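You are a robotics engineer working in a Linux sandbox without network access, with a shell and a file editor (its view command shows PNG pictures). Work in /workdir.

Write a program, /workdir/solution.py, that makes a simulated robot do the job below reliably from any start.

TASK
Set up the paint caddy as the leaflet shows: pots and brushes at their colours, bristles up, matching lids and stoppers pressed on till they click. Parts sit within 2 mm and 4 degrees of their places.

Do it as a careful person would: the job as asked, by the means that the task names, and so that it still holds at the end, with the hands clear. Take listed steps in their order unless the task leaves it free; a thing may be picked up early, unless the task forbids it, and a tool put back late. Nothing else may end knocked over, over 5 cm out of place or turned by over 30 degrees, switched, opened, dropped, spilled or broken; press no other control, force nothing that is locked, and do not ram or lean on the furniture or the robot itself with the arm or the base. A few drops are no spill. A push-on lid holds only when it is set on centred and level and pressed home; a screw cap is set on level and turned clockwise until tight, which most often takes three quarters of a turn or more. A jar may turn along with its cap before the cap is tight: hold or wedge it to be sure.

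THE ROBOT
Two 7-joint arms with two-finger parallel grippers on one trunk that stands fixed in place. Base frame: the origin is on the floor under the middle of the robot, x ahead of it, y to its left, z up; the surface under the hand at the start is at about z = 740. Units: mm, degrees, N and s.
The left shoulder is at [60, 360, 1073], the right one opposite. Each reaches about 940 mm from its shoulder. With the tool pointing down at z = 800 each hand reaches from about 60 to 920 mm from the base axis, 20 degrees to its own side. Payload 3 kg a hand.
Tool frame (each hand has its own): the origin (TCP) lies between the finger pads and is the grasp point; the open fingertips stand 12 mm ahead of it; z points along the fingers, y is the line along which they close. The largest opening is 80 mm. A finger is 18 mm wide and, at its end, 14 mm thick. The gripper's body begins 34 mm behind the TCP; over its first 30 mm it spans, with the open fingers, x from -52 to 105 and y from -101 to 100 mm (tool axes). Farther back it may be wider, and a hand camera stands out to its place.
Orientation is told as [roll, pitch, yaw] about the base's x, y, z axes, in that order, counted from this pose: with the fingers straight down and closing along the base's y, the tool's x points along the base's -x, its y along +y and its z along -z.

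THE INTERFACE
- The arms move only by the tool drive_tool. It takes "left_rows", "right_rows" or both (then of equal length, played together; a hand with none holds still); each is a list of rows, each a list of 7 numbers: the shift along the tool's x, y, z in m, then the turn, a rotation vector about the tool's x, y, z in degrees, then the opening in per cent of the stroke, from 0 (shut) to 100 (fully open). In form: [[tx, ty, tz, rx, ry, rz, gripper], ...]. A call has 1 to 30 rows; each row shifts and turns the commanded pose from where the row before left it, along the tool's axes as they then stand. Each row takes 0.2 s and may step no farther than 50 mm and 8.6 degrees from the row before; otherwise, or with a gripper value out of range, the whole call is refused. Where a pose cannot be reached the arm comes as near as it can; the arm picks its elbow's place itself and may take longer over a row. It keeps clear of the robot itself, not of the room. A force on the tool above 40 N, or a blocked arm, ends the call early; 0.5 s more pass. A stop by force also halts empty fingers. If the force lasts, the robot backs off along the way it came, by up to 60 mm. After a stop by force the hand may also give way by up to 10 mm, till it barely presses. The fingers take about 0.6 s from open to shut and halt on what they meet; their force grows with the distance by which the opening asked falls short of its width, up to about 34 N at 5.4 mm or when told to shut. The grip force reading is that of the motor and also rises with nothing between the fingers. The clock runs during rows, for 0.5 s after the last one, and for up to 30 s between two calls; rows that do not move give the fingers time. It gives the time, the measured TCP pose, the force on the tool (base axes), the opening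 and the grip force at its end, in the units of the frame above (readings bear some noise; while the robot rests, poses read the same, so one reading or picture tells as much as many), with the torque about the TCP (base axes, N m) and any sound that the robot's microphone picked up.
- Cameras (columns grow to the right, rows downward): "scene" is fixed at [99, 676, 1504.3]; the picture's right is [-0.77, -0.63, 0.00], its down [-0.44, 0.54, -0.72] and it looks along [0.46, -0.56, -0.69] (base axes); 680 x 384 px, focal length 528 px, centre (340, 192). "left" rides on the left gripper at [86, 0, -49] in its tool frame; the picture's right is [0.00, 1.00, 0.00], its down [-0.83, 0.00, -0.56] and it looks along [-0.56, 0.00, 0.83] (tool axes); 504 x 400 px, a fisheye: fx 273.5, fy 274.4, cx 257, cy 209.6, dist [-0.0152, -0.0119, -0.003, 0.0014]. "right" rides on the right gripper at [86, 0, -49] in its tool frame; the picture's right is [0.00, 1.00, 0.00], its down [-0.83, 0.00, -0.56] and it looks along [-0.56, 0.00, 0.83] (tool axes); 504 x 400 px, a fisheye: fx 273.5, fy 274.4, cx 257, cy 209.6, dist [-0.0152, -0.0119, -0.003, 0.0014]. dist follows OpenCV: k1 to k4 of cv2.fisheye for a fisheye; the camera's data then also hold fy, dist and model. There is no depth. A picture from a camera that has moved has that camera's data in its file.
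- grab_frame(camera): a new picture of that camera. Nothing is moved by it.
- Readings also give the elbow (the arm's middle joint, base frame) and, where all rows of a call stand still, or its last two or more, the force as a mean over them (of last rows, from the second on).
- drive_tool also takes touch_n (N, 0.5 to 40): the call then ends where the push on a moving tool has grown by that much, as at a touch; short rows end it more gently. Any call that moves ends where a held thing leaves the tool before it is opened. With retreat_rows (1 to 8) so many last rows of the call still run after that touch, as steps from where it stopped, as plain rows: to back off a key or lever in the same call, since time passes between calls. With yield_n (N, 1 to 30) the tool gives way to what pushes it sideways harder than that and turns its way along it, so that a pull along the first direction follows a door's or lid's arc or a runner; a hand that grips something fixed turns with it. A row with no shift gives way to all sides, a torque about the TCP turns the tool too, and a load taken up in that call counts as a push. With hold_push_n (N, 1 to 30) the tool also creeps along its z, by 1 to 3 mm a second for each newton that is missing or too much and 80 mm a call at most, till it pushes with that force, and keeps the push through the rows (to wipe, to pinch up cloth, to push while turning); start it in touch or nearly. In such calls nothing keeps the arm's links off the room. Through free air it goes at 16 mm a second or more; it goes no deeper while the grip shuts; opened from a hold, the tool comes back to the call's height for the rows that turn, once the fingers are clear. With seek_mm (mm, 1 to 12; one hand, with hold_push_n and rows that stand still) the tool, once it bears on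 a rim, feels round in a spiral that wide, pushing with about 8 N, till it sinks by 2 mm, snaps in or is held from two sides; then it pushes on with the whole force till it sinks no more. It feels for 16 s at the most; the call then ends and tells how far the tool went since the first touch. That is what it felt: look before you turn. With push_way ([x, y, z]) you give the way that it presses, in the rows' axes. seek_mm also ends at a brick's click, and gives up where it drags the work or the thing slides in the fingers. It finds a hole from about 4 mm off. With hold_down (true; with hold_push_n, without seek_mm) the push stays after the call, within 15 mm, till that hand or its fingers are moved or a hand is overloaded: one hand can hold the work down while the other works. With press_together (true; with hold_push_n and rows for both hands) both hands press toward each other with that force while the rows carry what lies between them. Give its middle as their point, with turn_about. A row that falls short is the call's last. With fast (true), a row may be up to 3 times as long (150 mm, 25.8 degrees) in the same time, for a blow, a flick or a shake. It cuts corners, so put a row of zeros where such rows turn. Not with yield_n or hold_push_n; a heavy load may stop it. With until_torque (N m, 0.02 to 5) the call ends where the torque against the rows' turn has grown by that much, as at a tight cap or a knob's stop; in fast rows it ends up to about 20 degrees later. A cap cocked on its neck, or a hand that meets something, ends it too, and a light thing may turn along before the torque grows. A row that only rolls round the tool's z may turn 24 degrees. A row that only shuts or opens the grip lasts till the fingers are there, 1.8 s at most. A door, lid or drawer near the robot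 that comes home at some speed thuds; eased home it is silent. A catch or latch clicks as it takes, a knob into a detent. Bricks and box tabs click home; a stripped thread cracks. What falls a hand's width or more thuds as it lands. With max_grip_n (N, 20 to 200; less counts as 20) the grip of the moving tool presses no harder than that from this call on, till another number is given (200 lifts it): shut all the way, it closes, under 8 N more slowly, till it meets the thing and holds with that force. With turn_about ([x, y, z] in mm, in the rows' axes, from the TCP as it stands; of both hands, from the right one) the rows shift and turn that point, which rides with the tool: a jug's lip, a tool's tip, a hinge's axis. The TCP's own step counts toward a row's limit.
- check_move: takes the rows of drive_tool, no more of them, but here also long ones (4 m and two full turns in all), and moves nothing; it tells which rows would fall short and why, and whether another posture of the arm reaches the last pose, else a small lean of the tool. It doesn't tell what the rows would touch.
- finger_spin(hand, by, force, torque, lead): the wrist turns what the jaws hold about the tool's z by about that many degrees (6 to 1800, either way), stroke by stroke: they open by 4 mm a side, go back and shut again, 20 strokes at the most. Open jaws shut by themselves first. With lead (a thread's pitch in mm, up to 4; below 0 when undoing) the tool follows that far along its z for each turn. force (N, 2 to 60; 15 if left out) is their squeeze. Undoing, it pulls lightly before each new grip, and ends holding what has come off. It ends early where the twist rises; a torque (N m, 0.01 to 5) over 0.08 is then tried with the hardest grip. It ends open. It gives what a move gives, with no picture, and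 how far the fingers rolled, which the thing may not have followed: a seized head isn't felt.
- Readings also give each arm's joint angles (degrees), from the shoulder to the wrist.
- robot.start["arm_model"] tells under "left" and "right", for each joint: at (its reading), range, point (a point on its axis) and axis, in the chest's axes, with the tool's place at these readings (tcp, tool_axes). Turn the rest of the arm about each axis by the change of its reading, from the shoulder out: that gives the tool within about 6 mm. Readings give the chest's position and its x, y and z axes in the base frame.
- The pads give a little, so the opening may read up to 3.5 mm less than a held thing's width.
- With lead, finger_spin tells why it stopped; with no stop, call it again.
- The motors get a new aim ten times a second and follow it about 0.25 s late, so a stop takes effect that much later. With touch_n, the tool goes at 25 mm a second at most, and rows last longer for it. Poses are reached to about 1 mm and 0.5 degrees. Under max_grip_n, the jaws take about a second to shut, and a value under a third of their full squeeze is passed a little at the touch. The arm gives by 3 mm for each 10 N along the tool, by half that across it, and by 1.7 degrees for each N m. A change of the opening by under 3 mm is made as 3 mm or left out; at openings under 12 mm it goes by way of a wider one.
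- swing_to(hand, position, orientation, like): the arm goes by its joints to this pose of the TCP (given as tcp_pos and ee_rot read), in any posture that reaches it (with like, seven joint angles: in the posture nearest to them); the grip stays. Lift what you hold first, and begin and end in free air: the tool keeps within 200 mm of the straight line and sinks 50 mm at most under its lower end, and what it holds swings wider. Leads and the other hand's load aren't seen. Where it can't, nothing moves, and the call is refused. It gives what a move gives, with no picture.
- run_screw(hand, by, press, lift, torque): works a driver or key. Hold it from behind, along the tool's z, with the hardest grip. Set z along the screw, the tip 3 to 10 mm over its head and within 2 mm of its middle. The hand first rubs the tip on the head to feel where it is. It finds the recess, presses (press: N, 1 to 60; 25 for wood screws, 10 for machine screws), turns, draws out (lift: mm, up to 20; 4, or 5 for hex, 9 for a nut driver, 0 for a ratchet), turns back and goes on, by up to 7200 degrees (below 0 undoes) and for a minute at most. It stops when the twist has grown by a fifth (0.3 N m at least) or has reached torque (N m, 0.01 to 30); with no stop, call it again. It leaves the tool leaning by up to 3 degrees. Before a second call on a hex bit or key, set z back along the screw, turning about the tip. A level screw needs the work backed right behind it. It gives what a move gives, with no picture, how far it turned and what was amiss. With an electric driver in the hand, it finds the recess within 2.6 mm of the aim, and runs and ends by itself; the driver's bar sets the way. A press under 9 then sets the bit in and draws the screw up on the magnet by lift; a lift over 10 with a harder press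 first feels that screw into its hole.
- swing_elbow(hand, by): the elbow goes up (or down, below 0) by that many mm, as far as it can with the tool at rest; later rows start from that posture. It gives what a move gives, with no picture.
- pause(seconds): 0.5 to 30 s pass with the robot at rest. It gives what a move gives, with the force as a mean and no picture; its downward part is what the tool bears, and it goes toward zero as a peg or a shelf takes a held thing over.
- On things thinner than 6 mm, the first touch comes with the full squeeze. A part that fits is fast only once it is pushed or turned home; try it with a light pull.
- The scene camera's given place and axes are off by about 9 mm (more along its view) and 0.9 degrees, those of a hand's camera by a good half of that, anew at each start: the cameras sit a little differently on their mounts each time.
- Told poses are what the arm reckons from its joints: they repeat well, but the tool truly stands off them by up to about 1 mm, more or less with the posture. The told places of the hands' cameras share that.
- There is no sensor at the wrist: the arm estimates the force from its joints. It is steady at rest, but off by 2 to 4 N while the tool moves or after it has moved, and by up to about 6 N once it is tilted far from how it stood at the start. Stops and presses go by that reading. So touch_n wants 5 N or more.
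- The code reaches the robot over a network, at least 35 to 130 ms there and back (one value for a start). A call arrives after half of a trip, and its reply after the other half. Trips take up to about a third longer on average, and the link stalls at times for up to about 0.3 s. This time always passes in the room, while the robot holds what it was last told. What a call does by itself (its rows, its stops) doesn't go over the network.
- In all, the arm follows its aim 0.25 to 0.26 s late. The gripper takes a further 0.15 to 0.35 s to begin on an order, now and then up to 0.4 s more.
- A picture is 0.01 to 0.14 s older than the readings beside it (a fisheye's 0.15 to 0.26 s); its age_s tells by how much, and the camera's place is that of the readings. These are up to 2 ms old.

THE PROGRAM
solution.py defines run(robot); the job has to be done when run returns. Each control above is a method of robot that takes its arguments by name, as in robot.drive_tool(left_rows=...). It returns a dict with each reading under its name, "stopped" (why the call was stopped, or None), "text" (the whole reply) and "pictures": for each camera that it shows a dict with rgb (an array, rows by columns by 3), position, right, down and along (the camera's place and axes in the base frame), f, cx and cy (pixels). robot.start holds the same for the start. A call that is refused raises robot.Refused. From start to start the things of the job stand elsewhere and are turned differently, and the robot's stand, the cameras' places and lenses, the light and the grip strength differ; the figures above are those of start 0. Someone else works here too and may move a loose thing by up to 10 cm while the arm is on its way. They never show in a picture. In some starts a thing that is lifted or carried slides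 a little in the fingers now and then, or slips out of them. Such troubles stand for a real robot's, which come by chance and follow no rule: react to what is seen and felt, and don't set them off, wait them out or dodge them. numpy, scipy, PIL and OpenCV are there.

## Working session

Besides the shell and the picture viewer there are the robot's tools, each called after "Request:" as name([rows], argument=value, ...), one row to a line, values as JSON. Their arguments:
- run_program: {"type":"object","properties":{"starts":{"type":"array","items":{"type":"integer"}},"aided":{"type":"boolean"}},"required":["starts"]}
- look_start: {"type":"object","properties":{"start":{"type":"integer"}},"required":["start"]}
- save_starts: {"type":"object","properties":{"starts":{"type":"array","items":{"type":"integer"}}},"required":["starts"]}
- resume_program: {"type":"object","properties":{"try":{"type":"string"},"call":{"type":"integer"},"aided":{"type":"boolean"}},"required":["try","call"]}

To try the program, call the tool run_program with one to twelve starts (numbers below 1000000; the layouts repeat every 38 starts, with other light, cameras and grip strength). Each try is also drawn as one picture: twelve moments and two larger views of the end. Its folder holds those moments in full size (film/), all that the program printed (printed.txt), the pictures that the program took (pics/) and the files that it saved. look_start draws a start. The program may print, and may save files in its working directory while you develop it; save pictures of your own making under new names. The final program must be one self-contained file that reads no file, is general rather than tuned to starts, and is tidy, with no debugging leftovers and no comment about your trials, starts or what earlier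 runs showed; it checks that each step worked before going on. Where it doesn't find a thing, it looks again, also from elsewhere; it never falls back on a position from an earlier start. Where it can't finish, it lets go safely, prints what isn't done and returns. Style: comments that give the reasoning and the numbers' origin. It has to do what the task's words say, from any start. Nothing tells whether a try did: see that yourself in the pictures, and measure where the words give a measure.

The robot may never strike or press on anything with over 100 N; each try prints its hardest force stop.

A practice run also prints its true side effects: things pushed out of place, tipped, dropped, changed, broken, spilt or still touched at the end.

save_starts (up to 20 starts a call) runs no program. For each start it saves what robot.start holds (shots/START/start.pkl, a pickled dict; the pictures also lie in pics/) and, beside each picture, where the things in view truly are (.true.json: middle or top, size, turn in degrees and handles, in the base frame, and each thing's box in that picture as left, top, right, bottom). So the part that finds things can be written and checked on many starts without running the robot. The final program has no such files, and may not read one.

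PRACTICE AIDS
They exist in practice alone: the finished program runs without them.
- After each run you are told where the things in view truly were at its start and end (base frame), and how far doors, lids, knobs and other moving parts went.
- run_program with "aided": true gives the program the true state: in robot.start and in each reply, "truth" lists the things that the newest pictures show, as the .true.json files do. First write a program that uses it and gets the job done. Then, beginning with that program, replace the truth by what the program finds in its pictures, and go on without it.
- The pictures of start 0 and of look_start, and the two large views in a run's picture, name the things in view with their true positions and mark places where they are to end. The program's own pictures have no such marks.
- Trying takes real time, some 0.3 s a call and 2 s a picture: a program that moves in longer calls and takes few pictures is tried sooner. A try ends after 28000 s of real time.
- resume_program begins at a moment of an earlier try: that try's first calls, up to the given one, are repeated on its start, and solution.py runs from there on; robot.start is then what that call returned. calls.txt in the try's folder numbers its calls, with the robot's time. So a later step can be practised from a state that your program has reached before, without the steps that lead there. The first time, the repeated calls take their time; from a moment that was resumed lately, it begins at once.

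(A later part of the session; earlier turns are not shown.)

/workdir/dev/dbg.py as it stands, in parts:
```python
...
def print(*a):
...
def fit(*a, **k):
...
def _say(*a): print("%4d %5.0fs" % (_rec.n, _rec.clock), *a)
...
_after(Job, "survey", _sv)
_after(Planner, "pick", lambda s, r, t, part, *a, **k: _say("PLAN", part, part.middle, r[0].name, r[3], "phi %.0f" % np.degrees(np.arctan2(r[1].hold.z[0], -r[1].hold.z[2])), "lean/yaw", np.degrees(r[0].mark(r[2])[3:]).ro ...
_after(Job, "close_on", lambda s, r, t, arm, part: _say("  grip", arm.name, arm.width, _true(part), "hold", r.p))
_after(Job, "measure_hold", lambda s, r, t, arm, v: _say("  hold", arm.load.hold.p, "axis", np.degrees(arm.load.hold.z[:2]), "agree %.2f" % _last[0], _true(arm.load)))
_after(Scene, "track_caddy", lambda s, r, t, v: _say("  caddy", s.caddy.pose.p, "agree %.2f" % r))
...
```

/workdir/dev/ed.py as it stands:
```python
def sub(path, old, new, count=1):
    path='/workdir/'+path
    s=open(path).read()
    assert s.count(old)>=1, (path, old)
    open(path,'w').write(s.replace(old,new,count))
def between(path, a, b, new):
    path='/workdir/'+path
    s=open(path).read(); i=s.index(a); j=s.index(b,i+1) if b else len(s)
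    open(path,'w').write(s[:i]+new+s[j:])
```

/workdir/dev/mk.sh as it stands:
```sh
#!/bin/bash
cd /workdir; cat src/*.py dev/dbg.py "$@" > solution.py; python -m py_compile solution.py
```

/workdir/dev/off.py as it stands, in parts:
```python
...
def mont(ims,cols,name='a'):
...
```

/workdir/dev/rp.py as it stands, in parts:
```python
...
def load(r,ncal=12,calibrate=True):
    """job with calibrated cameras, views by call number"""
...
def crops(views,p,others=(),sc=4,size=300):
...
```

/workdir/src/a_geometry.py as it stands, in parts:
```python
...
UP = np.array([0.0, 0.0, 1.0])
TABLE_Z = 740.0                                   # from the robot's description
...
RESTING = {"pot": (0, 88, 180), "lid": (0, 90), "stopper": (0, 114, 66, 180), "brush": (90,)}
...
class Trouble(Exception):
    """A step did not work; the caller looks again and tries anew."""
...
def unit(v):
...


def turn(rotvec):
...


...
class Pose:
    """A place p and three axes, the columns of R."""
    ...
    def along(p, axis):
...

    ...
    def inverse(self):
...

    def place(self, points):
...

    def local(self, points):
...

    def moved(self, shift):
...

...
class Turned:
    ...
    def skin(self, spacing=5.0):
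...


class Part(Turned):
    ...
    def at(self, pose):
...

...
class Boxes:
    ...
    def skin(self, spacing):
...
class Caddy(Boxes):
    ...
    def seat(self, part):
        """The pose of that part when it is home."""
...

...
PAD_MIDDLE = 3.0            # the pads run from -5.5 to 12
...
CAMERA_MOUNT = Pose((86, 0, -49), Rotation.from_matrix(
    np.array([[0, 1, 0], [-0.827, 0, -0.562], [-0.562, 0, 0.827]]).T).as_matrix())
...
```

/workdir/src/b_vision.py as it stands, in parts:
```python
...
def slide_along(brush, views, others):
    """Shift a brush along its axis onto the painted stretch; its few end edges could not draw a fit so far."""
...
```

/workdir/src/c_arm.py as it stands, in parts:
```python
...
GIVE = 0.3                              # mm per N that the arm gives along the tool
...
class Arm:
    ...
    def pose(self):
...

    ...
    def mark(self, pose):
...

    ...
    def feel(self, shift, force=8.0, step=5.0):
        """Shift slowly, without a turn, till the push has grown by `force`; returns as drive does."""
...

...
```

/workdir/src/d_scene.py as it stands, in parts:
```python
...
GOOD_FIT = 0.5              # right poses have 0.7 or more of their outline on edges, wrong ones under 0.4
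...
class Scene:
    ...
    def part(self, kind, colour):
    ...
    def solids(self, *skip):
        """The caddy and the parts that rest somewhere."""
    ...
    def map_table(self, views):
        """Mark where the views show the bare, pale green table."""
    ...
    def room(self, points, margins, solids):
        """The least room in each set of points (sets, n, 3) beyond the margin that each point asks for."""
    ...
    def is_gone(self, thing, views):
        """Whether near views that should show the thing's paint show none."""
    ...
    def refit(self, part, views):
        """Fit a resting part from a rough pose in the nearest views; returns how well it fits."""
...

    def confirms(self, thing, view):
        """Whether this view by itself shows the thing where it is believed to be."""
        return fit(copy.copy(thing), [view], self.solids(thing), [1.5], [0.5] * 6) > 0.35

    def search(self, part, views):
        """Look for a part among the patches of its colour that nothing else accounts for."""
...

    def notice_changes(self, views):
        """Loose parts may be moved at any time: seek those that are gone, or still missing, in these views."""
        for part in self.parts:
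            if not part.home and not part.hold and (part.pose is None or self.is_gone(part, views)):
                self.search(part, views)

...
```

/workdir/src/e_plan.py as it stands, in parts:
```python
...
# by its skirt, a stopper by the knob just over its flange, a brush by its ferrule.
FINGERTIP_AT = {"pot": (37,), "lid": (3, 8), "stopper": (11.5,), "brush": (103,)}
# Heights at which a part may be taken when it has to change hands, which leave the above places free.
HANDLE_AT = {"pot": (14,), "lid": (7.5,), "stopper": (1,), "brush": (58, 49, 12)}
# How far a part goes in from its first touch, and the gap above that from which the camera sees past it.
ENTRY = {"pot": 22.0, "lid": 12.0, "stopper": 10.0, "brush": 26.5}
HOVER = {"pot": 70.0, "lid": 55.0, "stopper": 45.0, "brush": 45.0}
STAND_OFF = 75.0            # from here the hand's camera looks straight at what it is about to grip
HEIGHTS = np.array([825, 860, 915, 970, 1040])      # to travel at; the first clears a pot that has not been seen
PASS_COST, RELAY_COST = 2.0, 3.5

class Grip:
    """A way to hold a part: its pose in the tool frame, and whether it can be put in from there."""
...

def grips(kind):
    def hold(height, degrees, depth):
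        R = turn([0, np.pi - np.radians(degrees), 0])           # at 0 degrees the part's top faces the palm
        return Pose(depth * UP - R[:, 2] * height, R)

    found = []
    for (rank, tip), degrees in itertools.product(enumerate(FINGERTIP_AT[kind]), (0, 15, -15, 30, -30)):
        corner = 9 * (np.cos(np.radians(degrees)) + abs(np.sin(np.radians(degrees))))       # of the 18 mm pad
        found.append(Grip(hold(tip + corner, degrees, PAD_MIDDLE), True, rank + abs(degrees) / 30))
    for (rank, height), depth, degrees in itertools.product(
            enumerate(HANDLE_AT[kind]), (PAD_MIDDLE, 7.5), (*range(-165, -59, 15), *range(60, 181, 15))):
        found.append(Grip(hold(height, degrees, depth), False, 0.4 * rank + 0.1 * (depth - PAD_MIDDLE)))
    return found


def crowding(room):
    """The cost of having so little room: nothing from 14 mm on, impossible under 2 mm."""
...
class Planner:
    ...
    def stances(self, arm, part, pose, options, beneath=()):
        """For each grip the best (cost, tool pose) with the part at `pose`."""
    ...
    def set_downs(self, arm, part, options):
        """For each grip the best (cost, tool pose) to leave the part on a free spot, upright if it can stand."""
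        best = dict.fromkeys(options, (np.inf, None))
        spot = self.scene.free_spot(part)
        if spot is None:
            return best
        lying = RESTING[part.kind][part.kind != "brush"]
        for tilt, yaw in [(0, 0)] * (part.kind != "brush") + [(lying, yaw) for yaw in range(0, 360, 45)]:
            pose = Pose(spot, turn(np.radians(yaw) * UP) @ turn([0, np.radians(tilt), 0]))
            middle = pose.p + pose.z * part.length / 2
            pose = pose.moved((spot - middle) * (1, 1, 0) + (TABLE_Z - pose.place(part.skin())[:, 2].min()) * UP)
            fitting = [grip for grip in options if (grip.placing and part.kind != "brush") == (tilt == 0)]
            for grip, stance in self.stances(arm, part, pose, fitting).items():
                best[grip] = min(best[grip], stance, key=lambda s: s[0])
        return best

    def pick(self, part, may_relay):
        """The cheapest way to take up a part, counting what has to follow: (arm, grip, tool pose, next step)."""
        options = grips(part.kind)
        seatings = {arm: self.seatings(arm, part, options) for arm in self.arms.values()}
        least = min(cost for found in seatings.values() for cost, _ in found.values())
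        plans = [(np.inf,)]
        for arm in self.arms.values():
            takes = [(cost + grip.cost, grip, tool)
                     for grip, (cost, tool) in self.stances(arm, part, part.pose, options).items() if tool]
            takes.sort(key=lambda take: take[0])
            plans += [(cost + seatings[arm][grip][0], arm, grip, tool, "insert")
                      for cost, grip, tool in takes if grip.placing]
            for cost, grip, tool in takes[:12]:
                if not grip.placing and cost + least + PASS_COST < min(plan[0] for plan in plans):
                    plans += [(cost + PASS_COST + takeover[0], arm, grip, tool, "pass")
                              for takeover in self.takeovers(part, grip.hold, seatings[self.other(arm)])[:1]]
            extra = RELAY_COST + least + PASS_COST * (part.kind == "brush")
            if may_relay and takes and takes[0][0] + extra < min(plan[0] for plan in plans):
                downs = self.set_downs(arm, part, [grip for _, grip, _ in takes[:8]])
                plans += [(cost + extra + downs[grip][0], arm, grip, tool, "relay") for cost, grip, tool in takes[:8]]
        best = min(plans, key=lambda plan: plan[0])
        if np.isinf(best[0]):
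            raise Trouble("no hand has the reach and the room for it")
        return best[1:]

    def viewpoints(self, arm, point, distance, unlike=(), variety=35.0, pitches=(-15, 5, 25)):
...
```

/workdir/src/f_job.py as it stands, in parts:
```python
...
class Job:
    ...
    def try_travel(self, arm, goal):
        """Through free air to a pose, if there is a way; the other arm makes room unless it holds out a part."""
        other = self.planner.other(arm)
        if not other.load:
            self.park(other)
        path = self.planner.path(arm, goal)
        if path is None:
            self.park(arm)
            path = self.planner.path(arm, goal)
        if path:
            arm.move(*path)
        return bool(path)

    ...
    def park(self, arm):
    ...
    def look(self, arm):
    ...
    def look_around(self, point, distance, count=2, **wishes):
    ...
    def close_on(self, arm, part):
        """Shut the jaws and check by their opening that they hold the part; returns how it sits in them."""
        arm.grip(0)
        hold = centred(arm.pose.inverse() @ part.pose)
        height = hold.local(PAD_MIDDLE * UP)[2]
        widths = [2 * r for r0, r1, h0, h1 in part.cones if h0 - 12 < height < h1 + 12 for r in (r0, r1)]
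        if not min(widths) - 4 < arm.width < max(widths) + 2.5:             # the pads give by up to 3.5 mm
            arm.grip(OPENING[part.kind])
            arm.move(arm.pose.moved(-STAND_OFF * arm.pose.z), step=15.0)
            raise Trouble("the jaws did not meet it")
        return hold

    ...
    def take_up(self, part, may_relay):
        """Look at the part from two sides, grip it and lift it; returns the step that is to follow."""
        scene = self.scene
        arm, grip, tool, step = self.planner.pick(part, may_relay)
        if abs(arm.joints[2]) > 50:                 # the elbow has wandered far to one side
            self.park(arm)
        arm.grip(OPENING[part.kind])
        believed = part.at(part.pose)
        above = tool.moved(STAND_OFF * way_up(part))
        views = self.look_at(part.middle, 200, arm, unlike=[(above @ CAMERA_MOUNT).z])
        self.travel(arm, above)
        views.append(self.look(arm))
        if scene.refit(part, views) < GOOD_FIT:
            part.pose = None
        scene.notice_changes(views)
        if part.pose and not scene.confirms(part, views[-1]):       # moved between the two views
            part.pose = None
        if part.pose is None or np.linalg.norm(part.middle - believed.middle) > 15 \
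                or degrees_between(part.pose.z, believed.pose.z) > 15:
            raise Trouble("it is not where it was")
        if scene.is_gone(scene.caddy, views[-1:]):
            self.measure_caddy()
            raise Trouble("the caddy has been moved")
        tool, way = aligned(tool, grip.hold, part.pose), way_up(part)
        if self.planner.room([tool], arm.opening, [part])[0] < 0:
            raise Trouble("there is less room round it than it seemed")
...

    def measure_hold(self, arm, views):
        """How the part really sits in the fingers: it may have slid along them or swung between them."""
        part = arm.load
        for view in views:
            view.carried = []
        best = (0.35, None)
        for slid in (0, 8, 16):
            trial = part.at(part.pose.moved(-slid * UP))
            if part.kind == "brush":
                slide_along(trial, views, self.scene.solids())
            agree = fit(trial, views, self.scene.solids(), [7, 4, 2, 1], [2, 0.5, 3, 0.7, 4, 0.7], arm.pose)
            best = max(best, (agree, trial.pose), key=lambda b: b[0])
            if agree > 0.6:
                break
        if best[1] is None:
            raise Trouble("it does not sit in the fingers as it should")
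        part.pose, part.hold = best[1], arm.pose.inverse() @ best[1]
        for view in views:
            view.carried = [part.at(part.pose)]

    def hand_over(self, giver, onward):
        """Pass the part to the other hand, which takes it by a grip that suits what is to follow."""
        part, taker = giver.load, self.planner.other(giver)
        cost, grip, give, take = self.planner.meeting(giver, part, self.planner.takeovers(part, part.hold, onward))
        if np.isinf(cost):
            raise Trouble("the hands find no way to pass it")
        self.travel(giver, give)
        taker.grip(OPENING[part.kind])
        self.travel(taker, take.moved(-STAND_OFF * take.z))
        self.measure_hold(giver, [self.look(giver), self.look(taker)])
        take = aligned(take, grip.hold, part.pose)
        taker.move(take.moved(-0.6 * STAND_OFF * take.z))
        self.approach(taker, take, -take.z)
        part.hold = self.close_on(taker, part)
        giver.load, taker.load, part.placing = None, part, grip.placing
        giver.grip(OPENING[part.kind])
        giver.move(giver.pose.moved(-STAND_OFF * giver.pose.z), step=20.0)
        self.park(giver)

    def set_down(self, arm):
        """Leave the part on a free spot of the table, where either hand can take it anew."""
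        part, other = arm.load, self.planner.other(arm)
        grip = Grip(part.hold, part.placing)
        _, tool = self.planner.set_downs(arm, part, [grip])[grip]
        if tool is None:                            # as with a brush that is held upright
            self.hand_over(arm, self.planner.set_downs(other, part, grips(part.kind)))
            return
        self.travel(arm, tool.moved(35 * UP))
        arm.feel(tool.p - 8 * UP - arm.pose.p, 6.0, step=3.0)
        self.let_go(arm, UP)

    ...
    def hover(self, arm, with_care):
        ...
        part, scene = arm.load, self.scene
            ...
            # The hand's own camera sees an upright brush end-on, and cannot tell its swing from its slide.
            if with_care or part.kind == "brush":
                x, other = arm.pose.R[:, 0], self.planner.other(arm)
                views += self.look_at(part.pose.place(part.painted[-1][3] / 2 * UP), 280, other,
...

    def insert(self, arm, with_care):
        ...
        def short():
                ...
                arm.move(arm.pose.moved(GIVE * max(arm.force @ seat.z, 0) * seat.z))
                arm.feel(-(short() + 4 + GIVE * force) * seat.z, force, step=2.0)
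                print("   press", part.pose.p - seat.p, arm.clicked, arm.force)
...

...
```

View /workdir/v/a.png

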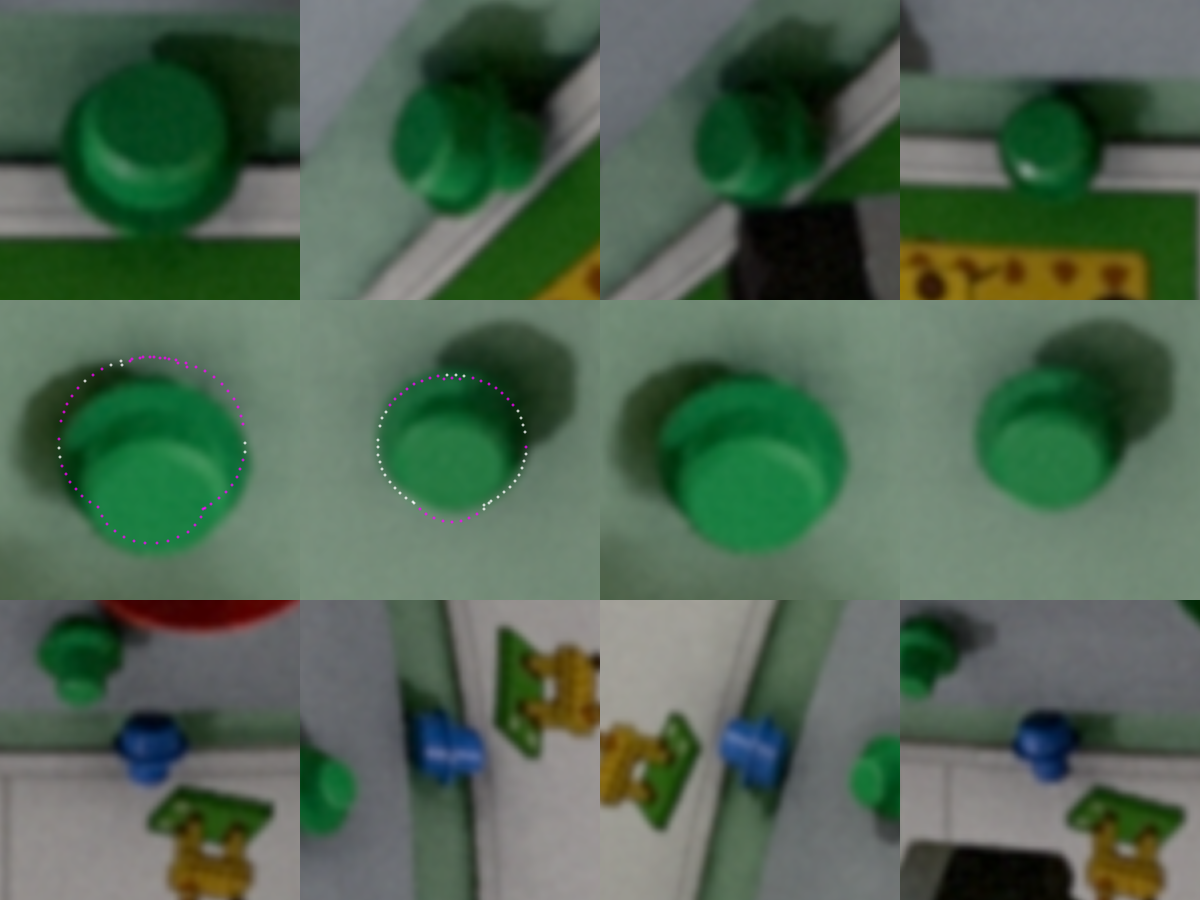

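```bash
cd /workdir/dev; python - <<'E'
import pickle
log=pickle.load(open('../runs/016_start19/log.pk','rb'))
for n in list(range(516,523))+list(range(332,338)):
    name,k,r=log[n]
    if name!='check_move': print(n,name,{a:b for a,b in k.items() if 'rows' not in a},len(k.get('left_rows',[])),r.get('left_tcp_pos'),r.get('left_force'),r.get('left_width'),(r.get('stopped') or '')[:60])
E
grep -A3 -E "PLAN .* stopper" ../runs/015_start8/trace.txt | cut -c1-150 | grep -v -E "touch|caddy|--"
```

```text
516 drive_tool {} 7 [614.6, 117.5, 857.2] [0.2, -0.3, 0.7] 18.3 
517 pause {'seconds': 1.0} 0 [614.7, 117.5, 857.2] [0.2, -0.3, 0.8] 18.3 
519 drive_tool {} 10 [469.4, 0.5, 800.4] [-0.6, -0.8, 0.3] 18.3 
520 drive_tool {'touch_n': 6.0} 15 [469.5, -0.4, 767.7] [-0.4, -1.1, -0.1] 18.3 stopped in row 14 (left hand): the force on the tool passed 
521 drive_tool {} 1 [469.4, -0.4, 767.6] [-0.8, -1.1, -0.4] 32.4 
522 drive_tool {} 9 [469.9, -0.6, 862.9] [-1.0, -0.7, 0.3] 32.4 
332 pause {'seconds': 1.0} 0 [611.9, 118.6, 891.1] [-1.9, 0.2, 0.3] 25.4 
334 drive_tool {} 17 [471.8, 2.9, 805.1] [-1.0, 0.3, 1.2] 25.4 
335 drive_tool {'touch_n': 6.0} 15 [472.1, 2.7, 766.1] [-0.5, -0.3, -0.5] 25.4 stopped in row 15 (left hand): the force on the tool changed
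336 drive_tool {} 1 [472.2, 2.7, 766.1] [-0.6, -0.3, -0.4] 32.4 
337 drive_tool {} 9 [472.5, 3.0, 860.7] [-0.5, 0.5, -0.4] 32.4 
 265   391s PLAN blue stopper [744.3 365.1 757.9] left insert phi 0 lean/yaw [ 0. -0. 53.] cpu 0.3
 277   407s   grip left 13.7 err [-45.4  80.9  -0.6] tilt 0/0 hold [ 0.2 -0.  23.7]
 281   414s   hold [ 0.5  0.1 23.1] axis [-1.6 -0. ] agree 0.81 err [-181.4   55.   114.6] tilt 2/0
 293   430s PLAN green stopper [790.8 284.4 757.8] left insert phi 0 lean/yaw [ 0. -0.  8.] cpu 0.3
 305   446s   grip left 20.2 err [ 0.4 -3.1 -1.6] tilt 0/5 hold [ 0.6 -0.  23.2]
 309   451s   hold [ 0.6  0.  23.8] axis [-0.4 -0. ] agree 0.79 err [0.5 0.1 0.1] tilt 1/1
 321   468s PLAN yellow stopper [743.3 -12.7 757.7] right insert phi 0 lean/yaw [ -0.   0. 183.] cpu 0.3
 335   493s   grip right 13.3 err [-0.1  0.3 -0.1] tilt 0/0 hold [-0.5 -0.  23.6]
 340   502s   hold [ 0.2 -0.2 23.5] axis [-1.7  0.1] agree 0.63 err [-0.3  0.4 -0.1] tilt 2/0
 352   519s PLAN red stopper [832.1 -55.8 751.1] right pass phi -135 lean/yaw [  2. -20.   5.] cpu 0.4
 364   534s   grip right 18.1 err [-3.5  0.6 -0.2] tilt 112/108 hold [1.1 0.  7.7]
 372   546s   hold [-0.3 -0.4  8.4] axis [-42.7   0.1] agree 0.85 err [-0.3 -1.  -0.4] tilt 65/65
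 377   552s   grip left 13.7 err [-0.3  0.  -0.4] tilt 65/62 hold [ 0.3  0.  24.1]
```

```bash
cd /workdir; python - <<'E'
exec(open('/workdir/dev/ed.py').read())
sub('src/d_scene.py','''    def confirms(''','''    def reorient(self, part, views):
        """A squat part has much the same outline whichever way it points, so try its axis all round."""
        middle, others = part.middle, self.solids(part)
        best = (self.refit(part, views) + 0.03, part.pose)
        for tilt, count in ((0, 1), (35, 5), (70, 9), (110, 9), (145, 5), (180, 1)):
            for yaw in np.radians(np.arange(count) * 360 / count):
                axis = turn(yaw * UP) @ turn([0, np.radians(tilt), 0]) @ UP
                trial = part.at(Pose.along(middle - axis * part.length / 2, axis))
                if fit(trial, views, others, [5, 4, 3], [4, 4, 4, 20, 20, 20]) > best[0] - 0.25:
                    best = max(best, (self.refit(trial, views), trial.pose), key=lambda b: b[0])
                    if DEBUG: print(tilt, round(self.refit(trial, views), 2), trial.middle, trial.pose.z)
        part.pose = best[1] if best[0] > GOOD_FIT else None

    def confirms(''')
E
cd dev; cat > t13.py <<'E'
exec(open('rp.py').read())
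DEBUG=True
def st(s,c,mid,z): z=unit(np.array(z,float)); p=s.part('stopper',c); p.pose=Pose.along(np.array(mid)-11.5*z,z); return p
job,V,log=load('016_start19'); s=job.scene
for mid,z,ks in (([877.5,269.3,755.3],[-.26,0,.97],(300,303)),([469.5,0.1,754.1],[0,0,1],(478,475))):
    p=st(s,'green',mid,z); t=time.time(); print('start',s.refit(p.at(p.pose),[V[k] for k in ks])); s.reorient(p,[V[k] for k in ks]); print('=>',p.middle,p.pose.z,time.time()-t)
E
python t13.py
```

```text
start 0.0
0 0.0 [878.89 269.63 756.2 ] [-0.29 -0.02  0.96]
35 0.0 [880.48 270.61 754.19] [0.15 0.61 0.78]
35 0.0 [879.24 269.99 755.23] [-0.53  0.35  0.77]
35 0.0 [879.93 269.56 754.72] [-0.3  -0.17  0.94]
70 0.0 [881.84 269.57 752.82] [ 0.98 -0.04 -0.18]
70 0.0 [881.88 269.38 752.46] [0.67 0.63 0.4 ]
70 0.0 [880.47 270.26 753.38] [0.03 0.91 0.41]
70 0.0 [879.82 270.1  753.72] [-0.54  0.64  0.55]
70 0.0 [879.05 270.18 753.66] [-0.88  0.25  0.41]
70 0.0 [880.29 271.08 755.  ] [-0.91 -0.11  0.39]
70 0.0 [880.48 269.25 753.82] [-0.43 -0.7   0.57]
70 0.0 [881.21 269.18 752.6 ] [ 0.23 -0.97  0.12]
110 0.0 [881.71 269.66 752.74] [ 0.98 -0.03 -0.21]
110 0.0 [879.75 270.24 754.86] [ 0.68  0.61 -0.42]
110 0.0 [880.14 270.74 753.49] [ 0.39  0.79 -0.47]
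110 0.0 [880.78 269.45 752.09] [-0.98  0.19 -0.04]
110 0.0 [881.62 268.54 752.24] [ 0.52 -0.67 -0.53]
110 0.0 [880.77 269.4  753.36] [ 0.73 -0.59 -0.35]
145 0.0 [880.73 269.37 752.36] [ 0.46 -0.13 -0.88]
145 0.0 [880.68 270.17 751.28] [ 0.34  0.27 -0.9 ]
145 0.0 [880.42 269.85 753.27] [-0.46 -0.47 -0.76]
145 0.0 [881.76 268.1  751.25] [ 0.44 -0.52 -0.73]
180 0.0 [879.88 269.65 752.01] [ 0.22 -0.05 -0.97]
=> [880.08 269.66 754.66] [-0.37 -0.02  0.93] 0.5117006301879883
start 0.0
0 0.0 [467.23   0.21 756.57] [-0.02 -0.01  1.  ]
35 0.0 [467.2    0.28 756.51] [0.03 0.   1.  ]
35 0.0 [467.42   0.47 753.16] [-0.47  0.15  0.87]
35 0.0 [467.2    0.05 755.87] [-0.14 -0.12  0.98]
110 0.0 [466.68   1.17 753.2 ] [-0.38  0.7  -0.6 ]
145 0.0 [467.35   0.29 752.39] [ 0.02  0.02 -1.  ]
145 0.0 [467.56   0.78 752.07] [ 0.13  0.22 -0.97]
145 0.0 [466.67   0.56 752.42] [-0.14  0.13 -0.98]
145 0.0 [466.79   0.11 752.4 ] [-0.13 -0.08 -0.99]
145 0.0 [467.3   -0.06 752.02] [ 0.   -0.17 -0.98]
180 0.0 [467.36   0.26 752.48] [ 0.01  0.02 -1.  ]
=> [467.23   0.22 756.66] [-0. -0.  1.] 0.43967294692993164
```

```bash
cd /workdir; python - <<'E'
exec(open('/workdir/dev/ed.py').read())
sub('src/d_scene.py','''        best = (self.refit(part, views) + 0.03, part.pose)
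''','''        best = (self.refit(part, views) + 0.03, part.pose)
        part.pose = None
''')
E
cd dev; sed -i "s/print('start',s.refit(p.at(p.pose),\[V\[k\] for k in ks\])); //" t13.py; python t13.py
```

```text
0 0.62 [880.41 269.71 754.1 ] [-0.38 -0.    0.92]
35 0.44 [880.45 270.53 754.29] [0.18 0.62 0.76]
35 0.59 [878.96 270.28 755.49] [-0.55  0.33  0.77]
35 0.61 [880.3  269.82 754.2 ] [-0.4   0.01  0.92]
70 0.78 [881.8  269.6  752.64] [ 0.97 -0.03 -0.22]
70 0.64 [880.13 269.68 753.81] [-0.44  0.52  0.73]
70 0.55 [879.37 270.06 753.35] [-0.88  0.23  0.41]
110 0.79 [881.77 269.64 752.65] [ 0.97 -0.03 -0.22]
110 0.58 [881.51 268.7  752.36] [ 0.55 -0.67 -0.5 ]
145 0.61 [880.66 269.79 751.51] [ 0.3   0.03 -0.95]
145 0.6 [882.19 267.58 750.79] [ 0.46 -0.47 -0.75]
180 0.6 [880.03 269.56 751.78] [ 0.25 -0.06 -0.97]
=> [881.77 269.64 752.66] [ 0.97 -0.03 -0.22] 0.8811347484588623
0 0.77 [467.22   0.22 756.65] [-0. -0.  1.]
35 0.77 [467.21   0.22 756.65] [-0. -0.  1.]
35 0.59 [467.4    0.4  753.17] [-0.47  0.04  0.88]
35 0.77 [467.21   0.22 756.65] [-0. -0.  1.]
145 0.93 [467.35   0.26 752.45] [ 0.01  0.01 -1.  ]
145 0.96 [467.31   0.25 752.45] [ 0.01  0.01 -1.  ]
145 0.96 [467.34   0.25 752.46] [ 0.01  0.01 -1.  ]
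145 0.96 [467.33   0.26 752.45] [ 0.01  0.01 -1.  ]
180 0.96 [467.33   0.26 752.45] [ 0.01  0.01 -1.  ]
=> [467.3    0.26 752.44] [ 0.01  0.01 -1.  ] 0.734032154083252
```

```bash
cd /workdir; python - <<'E'
exec(open('/workdir/dev/ed.py').read())
sub('src/d_scene.py','''                    if DEBUG: print(tilt, round(self.refit(trial, views), 2), trial.middle, trial.pose.z)
''','')
sub('src/e_plan.py','''"stopper": (11.5,), "brush": (103,)}''','''"stopper": (13,), "brush": (103,)}''')
sub('src/e_plan.py','''# How far a part goes in''','''# Heights at which a part that lies awkwardly may be taken just to move it to a better spot.
ANYHOW_AT = {"pot": (29, 46), "lid": (7.5,), "stopper": (4, 9, 17), "brush": (30, 75, 90)}
# How far a part goes in''')
sub('src/e_plan.py','def grips(kind):','def grips(kind, anyhow=False):')
sub('src/e_plan.py','''0.1 * (depth - PAD_MIDDLE)))
    return found
''','''0.1 * (depth - PAD_MIDDLE)))
    for height, depth, degrees in itertools.product(ANYHOW_AT[kind] * anyhow, (5, 9.5), range(-170, 181, 10)):
        found.append(Grip(hold(height, degrees, depth), False, 0.2 * depth))
    return found
''')
between('src/e_plan.py','        lying = RESTING[part.kind]','    def pick(','''        for tilt, extra in SET_DOWN[part.kind].items():
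            for yaw in np.radians(range(0, 360, 45)) if tilt % 180 else [0]:
                pose = Pose(spot, turn(yaw * UP) @ turn([0, np.radians(tilt), 0]))
                middle, lowest = part.at(pose).middle, pose.place(part.skin())[:, 2].min()
                pose = pose.moved((spot - middle) * (1, 1, 0) + (TABLE_Z - lowest) * UP)
                for grip, (cost, tool) in self.stances(arm, part, pose, options).items():
                    best[grip] = min(best[grip], (cost + extra, tool), key=lambda stance: stance[0])
        return best

''')
sub('src/e_plan.py','''STAND_OFF = 75.0 ''','''# The tilts at which a part may be put aside, and their costs: any but upright means more handling, or rolling.
SET_DOWN = {"pot": {0: 0, 180: 2, 88: 6}, "lid": {0: 0, 180: 2}, "stopper": {0: 0, 66: 2, 114: 3, 180: 3},
            "brush": {90: 0}}
STAND_OFF = 75.0 ''')
sub('src/e_plan.py','''    def pick(self, part, may_relay):
        """The cheapest way to take up a part, counting what has to follow: (arm, grip, tool pose, next step)."""
        options = grips(part.kind)
''','''    def pick(self, part, may_relay, anyhow=False):
        """The cheapest way to take up a part, counting what has to follow: (arm, grip, tool pose, next step)."""
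        options = grips(part.kind, anyhow)
''')
sub('src/e_plan.py','''        if np.isinf(best[0]):
            raise Trouble("no hand has the reach and the room for it")
        return best[1:]
''','''        if best[0] > AWKWARD and not anyhow:
            return self.pick(part, may_relay, anyhow=True)
        return best[1:]
''')
sub('src/e_plan.py','PASS_COST, RELAY_COST = 2.0, 3.5','PASS_COST, RELAY_COST, AWKWARD = 2.0, 3.5, 10.0')
sub('src/e_plan.py','''        """The cheapest way to take up a part, counting what has to follow: (arm, grip, tool pose, next step)."""''','''        """The cheapest way to take up a part, counting what has to follow: (arm, grip, tool, next step), or ()."""''')
sub('src/f_job.py','''        arm, grip, tool, step = self.planner.pick(part, may_relay)
''','''        plan = self.planner.pick(part, may_relay)
        if not plan:                                # perhaps it, or a neighbour, does not lie as it seemed to
            views = self.look_around(part.middle, 200, 3)
            scene.measure(part, views)
            scene.map_table(views)
            raise Trouble("no hand has the reach and the room for it")
        arm, grip, tool, step = plan
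''')
sub('src/f_job.py','''unlike=[(above @ CAMERA_MOUNT).z])''','''unlike=[(above @ CAMERA_MOUNT).z, -UP], variety=45.0)''')
sub('src/f_job.py','''        if scene.refit(part, views) < GOOD_FIT:
            part.pose = None
        scene.notice_changes(views)
        if part.pose and not scene.confirms(part, views[-1]):       # moved between the two views
            part.pose = None
''','''        scene.measure(part, views)
''')
between('src/d_scene.py','    def reorient(','    def confirms(','''    def reorient(self, part, views):
        """A squat part has much the same outline whichever way it points, so try its axis all round."""
        middle, others = part.middle, self.solids(part)
        best = (self.refit(part, views) + 0.03, part.pose)
        part.pose = None
        for tilt, count in ((0, 1), (35, 5), (70, 9), (110, 9), (145, 5), (180, 1)):
            for yaw in np.radians(np.arange(count) * 360 / count):
                axis = turn(yaw * UP) @ turn([0, np.radians(tilt), 0]) @ UP
                trial = part.at(Pose.along(middle - axis * part.length / 2, axis))
                if fit(trial, views, others, [5, 4, 3], [4, 4, 4, 20, 20, 20]) > best[0] - 0.25:
                    best = max(best, (self.refit(trial, views), trial.pose), key=lambda b: b[0])
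        agree, part.pose = best
        return agree

    def measure(self, part, views):
        """Bring the part and its neighbours up to date from near views; the newest view has to agree."""
        if self.refit(part, views) < GOOD_FIT:
            self.search(part, views)
        if part.pose and part.kind == "stopper":
            self.reorient(part, views)
        if part.pose and not self.confirms(part, views[-1]):
            part.pose = None
        self.notice_changes(views[-2:], but=part)

''')
sub('src/d_scene.py','''    def notice_changes(self, views):''','''    def notice_changes(self, views, but=None):''')
sub('src/d_scene.py','''            if not part.home and not part.hold and (part.pose is None or self.is_gone(part, views)):''','''            if part is not but and not part.home and not part.hold and (not part.pose or self.is_gone(part, views)):''')
sub('src/d_scene.py','''        agree, part.pose = best
        return agree
''','''        part.pose = best[1]
''')
sub('src/f_job.py','''        arm.feel(tool.p - 8 * UP - arm.pose.p, 6.0, step=3.0)
''','''        if not arm.feel(tool.p + 8 * UP - arm.pose.p, 6.0):
            arm.feel(-16 * UP, 6.0, step=1.2)       # the table is hard: any faster, and the touch is a knock
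''')
sub('dev/dbg.py','lambda s, r, t, part, *a, **k: _say("PLAN"','lambda s, r, t, part, *a, **k: r and _say("PLAN"')
E
cd dev; cat > t13.py <<'E'
exec(open('rp.py').read())
def st(s,c,mid,z): z=unit(np.array(z,float)); p=s.part('stopper',c); p.pose=Pose.along(np.array(mid)-11.5*z,z); return p
def show(r):
    if not r: return print('none')
    print(r[0].name,r[3],'phi %.0f'%np.degrees(np.arctan2(r[1].hold.z[0], -r[1].hold.z[2])),'at',r[1].hold.local([0,0,3]),r[2].p,np.degrees(r[0].mark(r[2])[3:]).round())
for run_,c,mid,z,lx in (('016_start19','green',[881.8,269.6,752.6],[.97,-.03,-.22],890),('016_start10','blue',[875.5,230.1,752.2],[.86,.02,.51],887)):
    job,V,log=load(run_); s=job.scene; s.leaflet_x=lx; vs=[V[k] for k in V if k<57]
    s.notice_changes(vs); s.map_table(vs)
    for q in s.parts[:8]: q.home=True; q.pose=s.caddy.seat(q)
    p=st(s,c,mid,z); t=time.time(); r=job.planner.pick(p,True); show(r); print(time.time()-t, job.planner.room([r[2]],32,[p]) if r else '')
    if r and r[3]=='relay': d=job.planner.set_downs(r[0],p,[r[1]])[r[1]]; print(d[0],(d[1]@r[1].hold).z,np.degrees(r[0].mark(d[1])[3:]))
E
python t13.py
```

```text
left pass phi -120 at [-3.9   0.   -1.25] [869.34 269.99 762.08] [ -1. -17.  -2.]
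0.3844187259674072 [4.06]
left relay phi -70 at [-6.11  0.   11.22] [871.59 230.01 760.26] [  0. -11.   1.]
1.6970646381378174 [3.21]
2.013061224489796 [0.91 0.   0.41] [-0. -4.  0.]
```

```bash
cd /workdir; python - <<'E'
exec(open('/workdir/dev/ed.py').read())
sub('src/f_job.py','if h0 - 12 < height < h1 + 12 for','if h0 - 10 < height < h1 + 10 for')
E
dev/mk.sh; grep -E "PLAN green lid|green lid:|^     " runs/016_start27/trace.txt | cut -c1-150;  grep -E "PLAN red lid|red lid:" runs/016_start10/trace.txt | cut -c1-150; for d in runs/016*; do echo -n "$(basename $d): "; grep -E "^   (touch|press|again|seek)" $d/trace.txt | sed 's/touch \[[^]]*\]/touch/; s/seek \[[^ ]* *[^ ]* *\([^ ]*\)\]/seek/' | awk '$1=="touch"&&$2>4{printf "t%.0f ",$2} $1=="again"{printf "a%.0f ",$2} $1=="seek"{printf "S "} $1=="press"&&/False/{printf "NOCLICK "} END{print ""}'; done; grep -h -E "leant|short" runs/016*/trace.txt | cut -c1-140 | head
```

```text
 203   302s PLAN green lid [ 511.5 -110.8  751.9] left insert phi 0 lean/yaw [ -3.  -6. -42.] cpu 0.6
 212 green lid: it is not where it was
 219   326s PLAN green lid [ 512.1 -113.8  746.6] left insert phi 15 lean/yaw [  0.   0. -41.] cpu 0.5
 226 green lid: it is not where it was
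 233   342s PLAN green lid [ 513.6 -113.8  748.8] left insert phi 15 lean/yaw [  4.  -0. -37.] cpu 0.5
 299   432s PLAN red lid [ 590.3 -355.4  748.4] right insert phi 0 lean/yaw [-0. -5. -5.] cpu 0.5
 306 red lid: there is less room round it than it seemed
 307   442s PLAN red lid [ 590.4 -355.2  752.4] right insert phi 15 lean/yaw [-3.  0. 81.] cpu 0.5
016_start0: t11 a2 t11 a2 
016_start10: t18 S t11 a1 NOCLICK NOCLICK 
016_start15: 
016_start19: t10 a1 t12 a6 NOCLICK NOCLICK NOCLICK NOCLICK NOCLICK NOCLICK NOCLICK NOCLICK NOCLICK NOCLICK 
016_start27: t13 a12 S 
016_start6: 
016_start7: t18 S t11 a1 
016_start9: t11 a1 NOCLICK 
   [440 check_move] right hand would fall short: row 7, 8, 9, 10, 11, 12 (row 7: joint 1 at its end (1 is at the shoulder); short by 31.0 mm
   [441 check_move] right hand would fall short: row 8, 9, 10, 11, 12, 13 (row 8: joint 1 at its end (1 is at the shoulder); short by 30.0 m
   [540 check_move] right hand would fall short: row 7, 8, 9, 10, 11 (row 7: joint 1 at its end (1 is at the shoulder); short by 6.0 mm and 
   [541 check_move] right hand would fall short: row 7, 8, 9, 10, 11, 12, 13 (row 7: joint 1 at its end (1 is at the shoulder); short by 20.
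```

```bash
cd /workdir; grep -B4 -A4 -E "press.*False" runs/016_start10/trace.txt runs/016_start9/trace.txt -h | cut -c1-150 | head -50; sed -n '/PLAN green lid/,/PLAN yellow lid/p' runs/016_start27/trace.txt | cut -c1-160; cd dev; cat > t13.py <<'E'
exec(open('rp.py').read())
job,V,log=load('016_start27'); s=job.scene
p=s.part('lid','green'); p.pose=Pose([511,-112,745.9])
ks=[k for k in V if 203<k<228]; print(ks,[ [t for t in V[k].truth if t['name']=='funnel lid' and abs(t['centre'][1]+112)<30] for k in ks[:1]])
mont(crops([V[k] for k in ks],p,(),2,300),len(ks))
E
python t13.py
```

```text
 244   357s   grip left 56.8 err [-0.2 -0.4 -1.3] tilt 0/0 hold [-0.8  0.  15.3]
 248   362s   hold [-1.7  0.3 19.8] axis [-6.5 -0.1] agree 0.27 err [ 1.  -2.1 -5.5] tilt 6/0
 248   362s   caddy [631.3   7.3 775.7] agree 0.87
   touch [-0.  -0.4  0. ] 0.7332328730258215 False
   press [ 1.8 -1.9 -4.1] False [ 0.3 -0.4 14.8]
   [257 drive_tool] heard: snap
   press [ 1.4 -2.5 -5.4] True [-3.8  1.  24.5]
 262   381s   caddy [631.6   7.4 775.7] agree 0.94
   seated green lid False
--
 353   509s   grip left 13.6 err [ 0.1 -0.9 -0.6] tilt 0/0 hold [ 0.  -0.  23.5]
 357   515s   hold [-0.5  0.  23.6] axis [-0.3 -0.1] agree 0.85 err [ 0.4 -0.8 -0.7] tilt 0/0
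 357   515s   caddy [631.9   7.7 775.7] agree 0.96
   touch [ 0.3 -0.1  0. ] 0.3759343394221197 False
   press [ 1.3 -1.2 -0.1] False [-2.2  2.  21.3]
   [365 drive_tool] heard: snap
   press [ 1.4 -1.5 -1.2] True [-9.   7.2 34. ]
 372   535s   caddy [632.1   7.6 775.7] agree 0.91
   seated green stopper None
--
 386   555s   grip right 12.9 err [-0.3 -1.2 -0.4] tilt 0/0 hold [ 6.  -0.  24.6]
 390   560s   hold [ 6.1  0.3 24.3] axis [-16.5  -0.1] agree 0.86 err [-0.7 -0.8  0.3] tilt 2/2
 390   560s   caddy [534.3 184.7 775. ] agree 0.98
   touch [-0.3 -0.5 -0. ] -0.4793603866946191 False
   press [ 1.8  0.9 -2.6] False [-0.2 -1.9 18. ]
   [399 drive_tool] heard: snap
   press [ 2.6  1.4 -3.5] True [-2.9 -3.4 25.8]
 404   579s   caddy [534. 185. 775.] agree 1.00
   seated red stopper None
 203   302s PLAN green lid [ 511.5 -110.8  751.9] left insert phi 0 lean/yaw [ -3.  -6. -42.] cpu 0.6
 212 green lid: it is not where it was
 219   326s PLAN green lid [ 512.1 -113.8  746.6] left insert phi 15 lean/yaw [  0.   0. -41.] cpu 0.5
 226 green lid: it is not where it was
 233   342s PLAN green lid [ 513.6 -113.8  748.8] left insert phi 15 lean/yaw [  4.  -0. -37.] cpu 0.5
 245   358s   grip left 57.0 err [ 1.6  0.1 -2. ] tilt 20/12 hold [-4.5 -0.  21.1]
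 249   363s   hold [-3.3  0.  20.2] axis [11.4  0.4] agree 0.73 err [ 0.1  0.3 -1.1] tilt 4/8
 249   363s   caddy [503.6 131.3 775.4] agree 0.98
   touch [-0.2 -0.2 -0. ] 0.8437668316503691 False
   [256 drive_tool] heard: snap
   press [ 3.2 -0.7 -3.7] True [-0.2  0.4 21.4]
 260   379s   caddy [503.9 131.1 775.4] agree 0.98
   seated green lid True
 260   379s PLAN yellow lid [ 692.8 -217.3  753.2] right insert phi 0 lean/yaw [ -0.  -0. -61.] cpu 0.5
[209, 212, 216, 219, 223, 226] [[{'name': 'funnel lid', 'centre': [511.0, -112.0, 753.0], 'size': [58.0, 58.0, 15.0], 'yaw': -104.0, 'tilt': 12, 'foot_top_z': [739.0, 768.0]}]]
```

View /workdir/v/a.png

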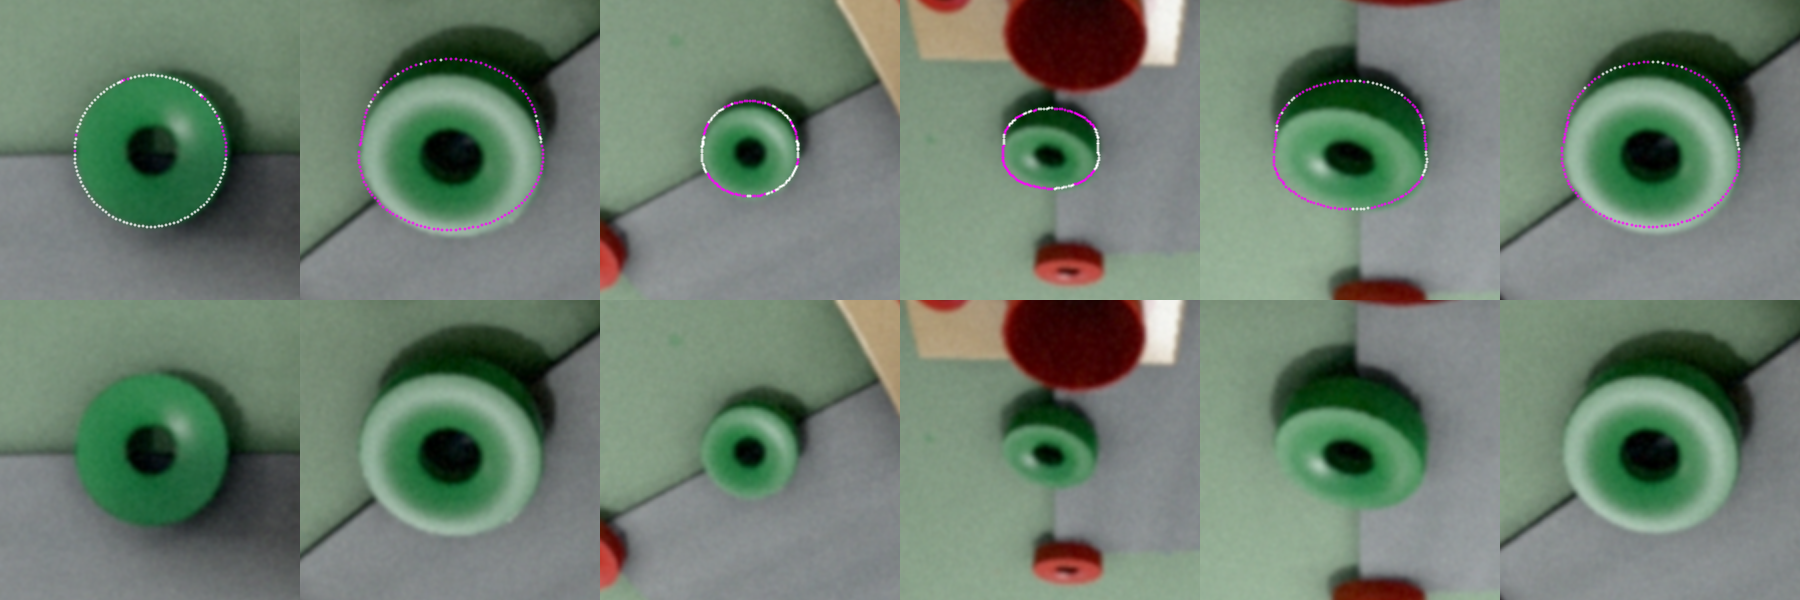

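```bash
cd /workdir; python - <<'E'
exec(open('/workdir/dev/ed.py').read())
sub('src/f_job.py','arm.feel(-(short() + 4 + GIVE * force) * seat.z, force, step=2.0)','arm.feel(-(short() + 12 + GIVE * force) * seat.z, force, step=2.0)')
between('src/f_job.py','    def measure_hold(','    def hand_over(','''    def measure_hold(self, arm, views, needed):
        """See how the part sits in the fingers, as it may have slid or swung; returns whether the fit is that good."""
        part = arm.load
        for view in views:
            view.carried = []
        best = (needed, None)
        for slid in (0, 8, 16):
            trial = part.at(part.pose.moved(-slid * UP))
            if part.kind == "brush":
                slide_along(trial, views, self.scene.solids())
            agree = fit(trial, views, self.scene.solids(), [7, 4, 2, 1], [2, 0.5, 3, 0.7, 4, 0.7], arm.pose)
            best = max(best, (agree, trial.pose), key=lambda b: b[0])
            if agree > 0.6:
                break
        if best[1]:
            part.pose, part.hold = best[1], arm.pose.inverse() @ best[1]
        for view in views:
            view.carried = [part.at(part.pose)]
        return bool(best[1])

''')
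sub('src/f_job.py','''        self.measure_hold(giver, [self.look(giver), self.look(taker)])
''','''        if not self.measure_hold(giver, [self.look(giver), self.look(taker)], 0.35):
            raise Trouble("it does not sit in the fingers as it should")
''')
sub('src/f_job.py','''            if with_care or part.kind == "brush":
''','''            if with_care or part.kind == "brush" or not self.measure_hold(arm, views, 0.6):
''')
sub('src/f_job.py','''                self.park(other)
            self.measure_hold(arm, views)
''','''                self.park(other)
                if not self.measure_hold(arm, views, 0.4):
                    raise Trouble("it does not sit in the fingers as it should")
''')
sub('dev/dbg.py','lambda s, r, t, arm, v: _say("  hold",','lambda s, r, t, arm, v, n: _say("  hold", len(v), r,')
E
dev/mk.sh
```

```text
(no output)
```

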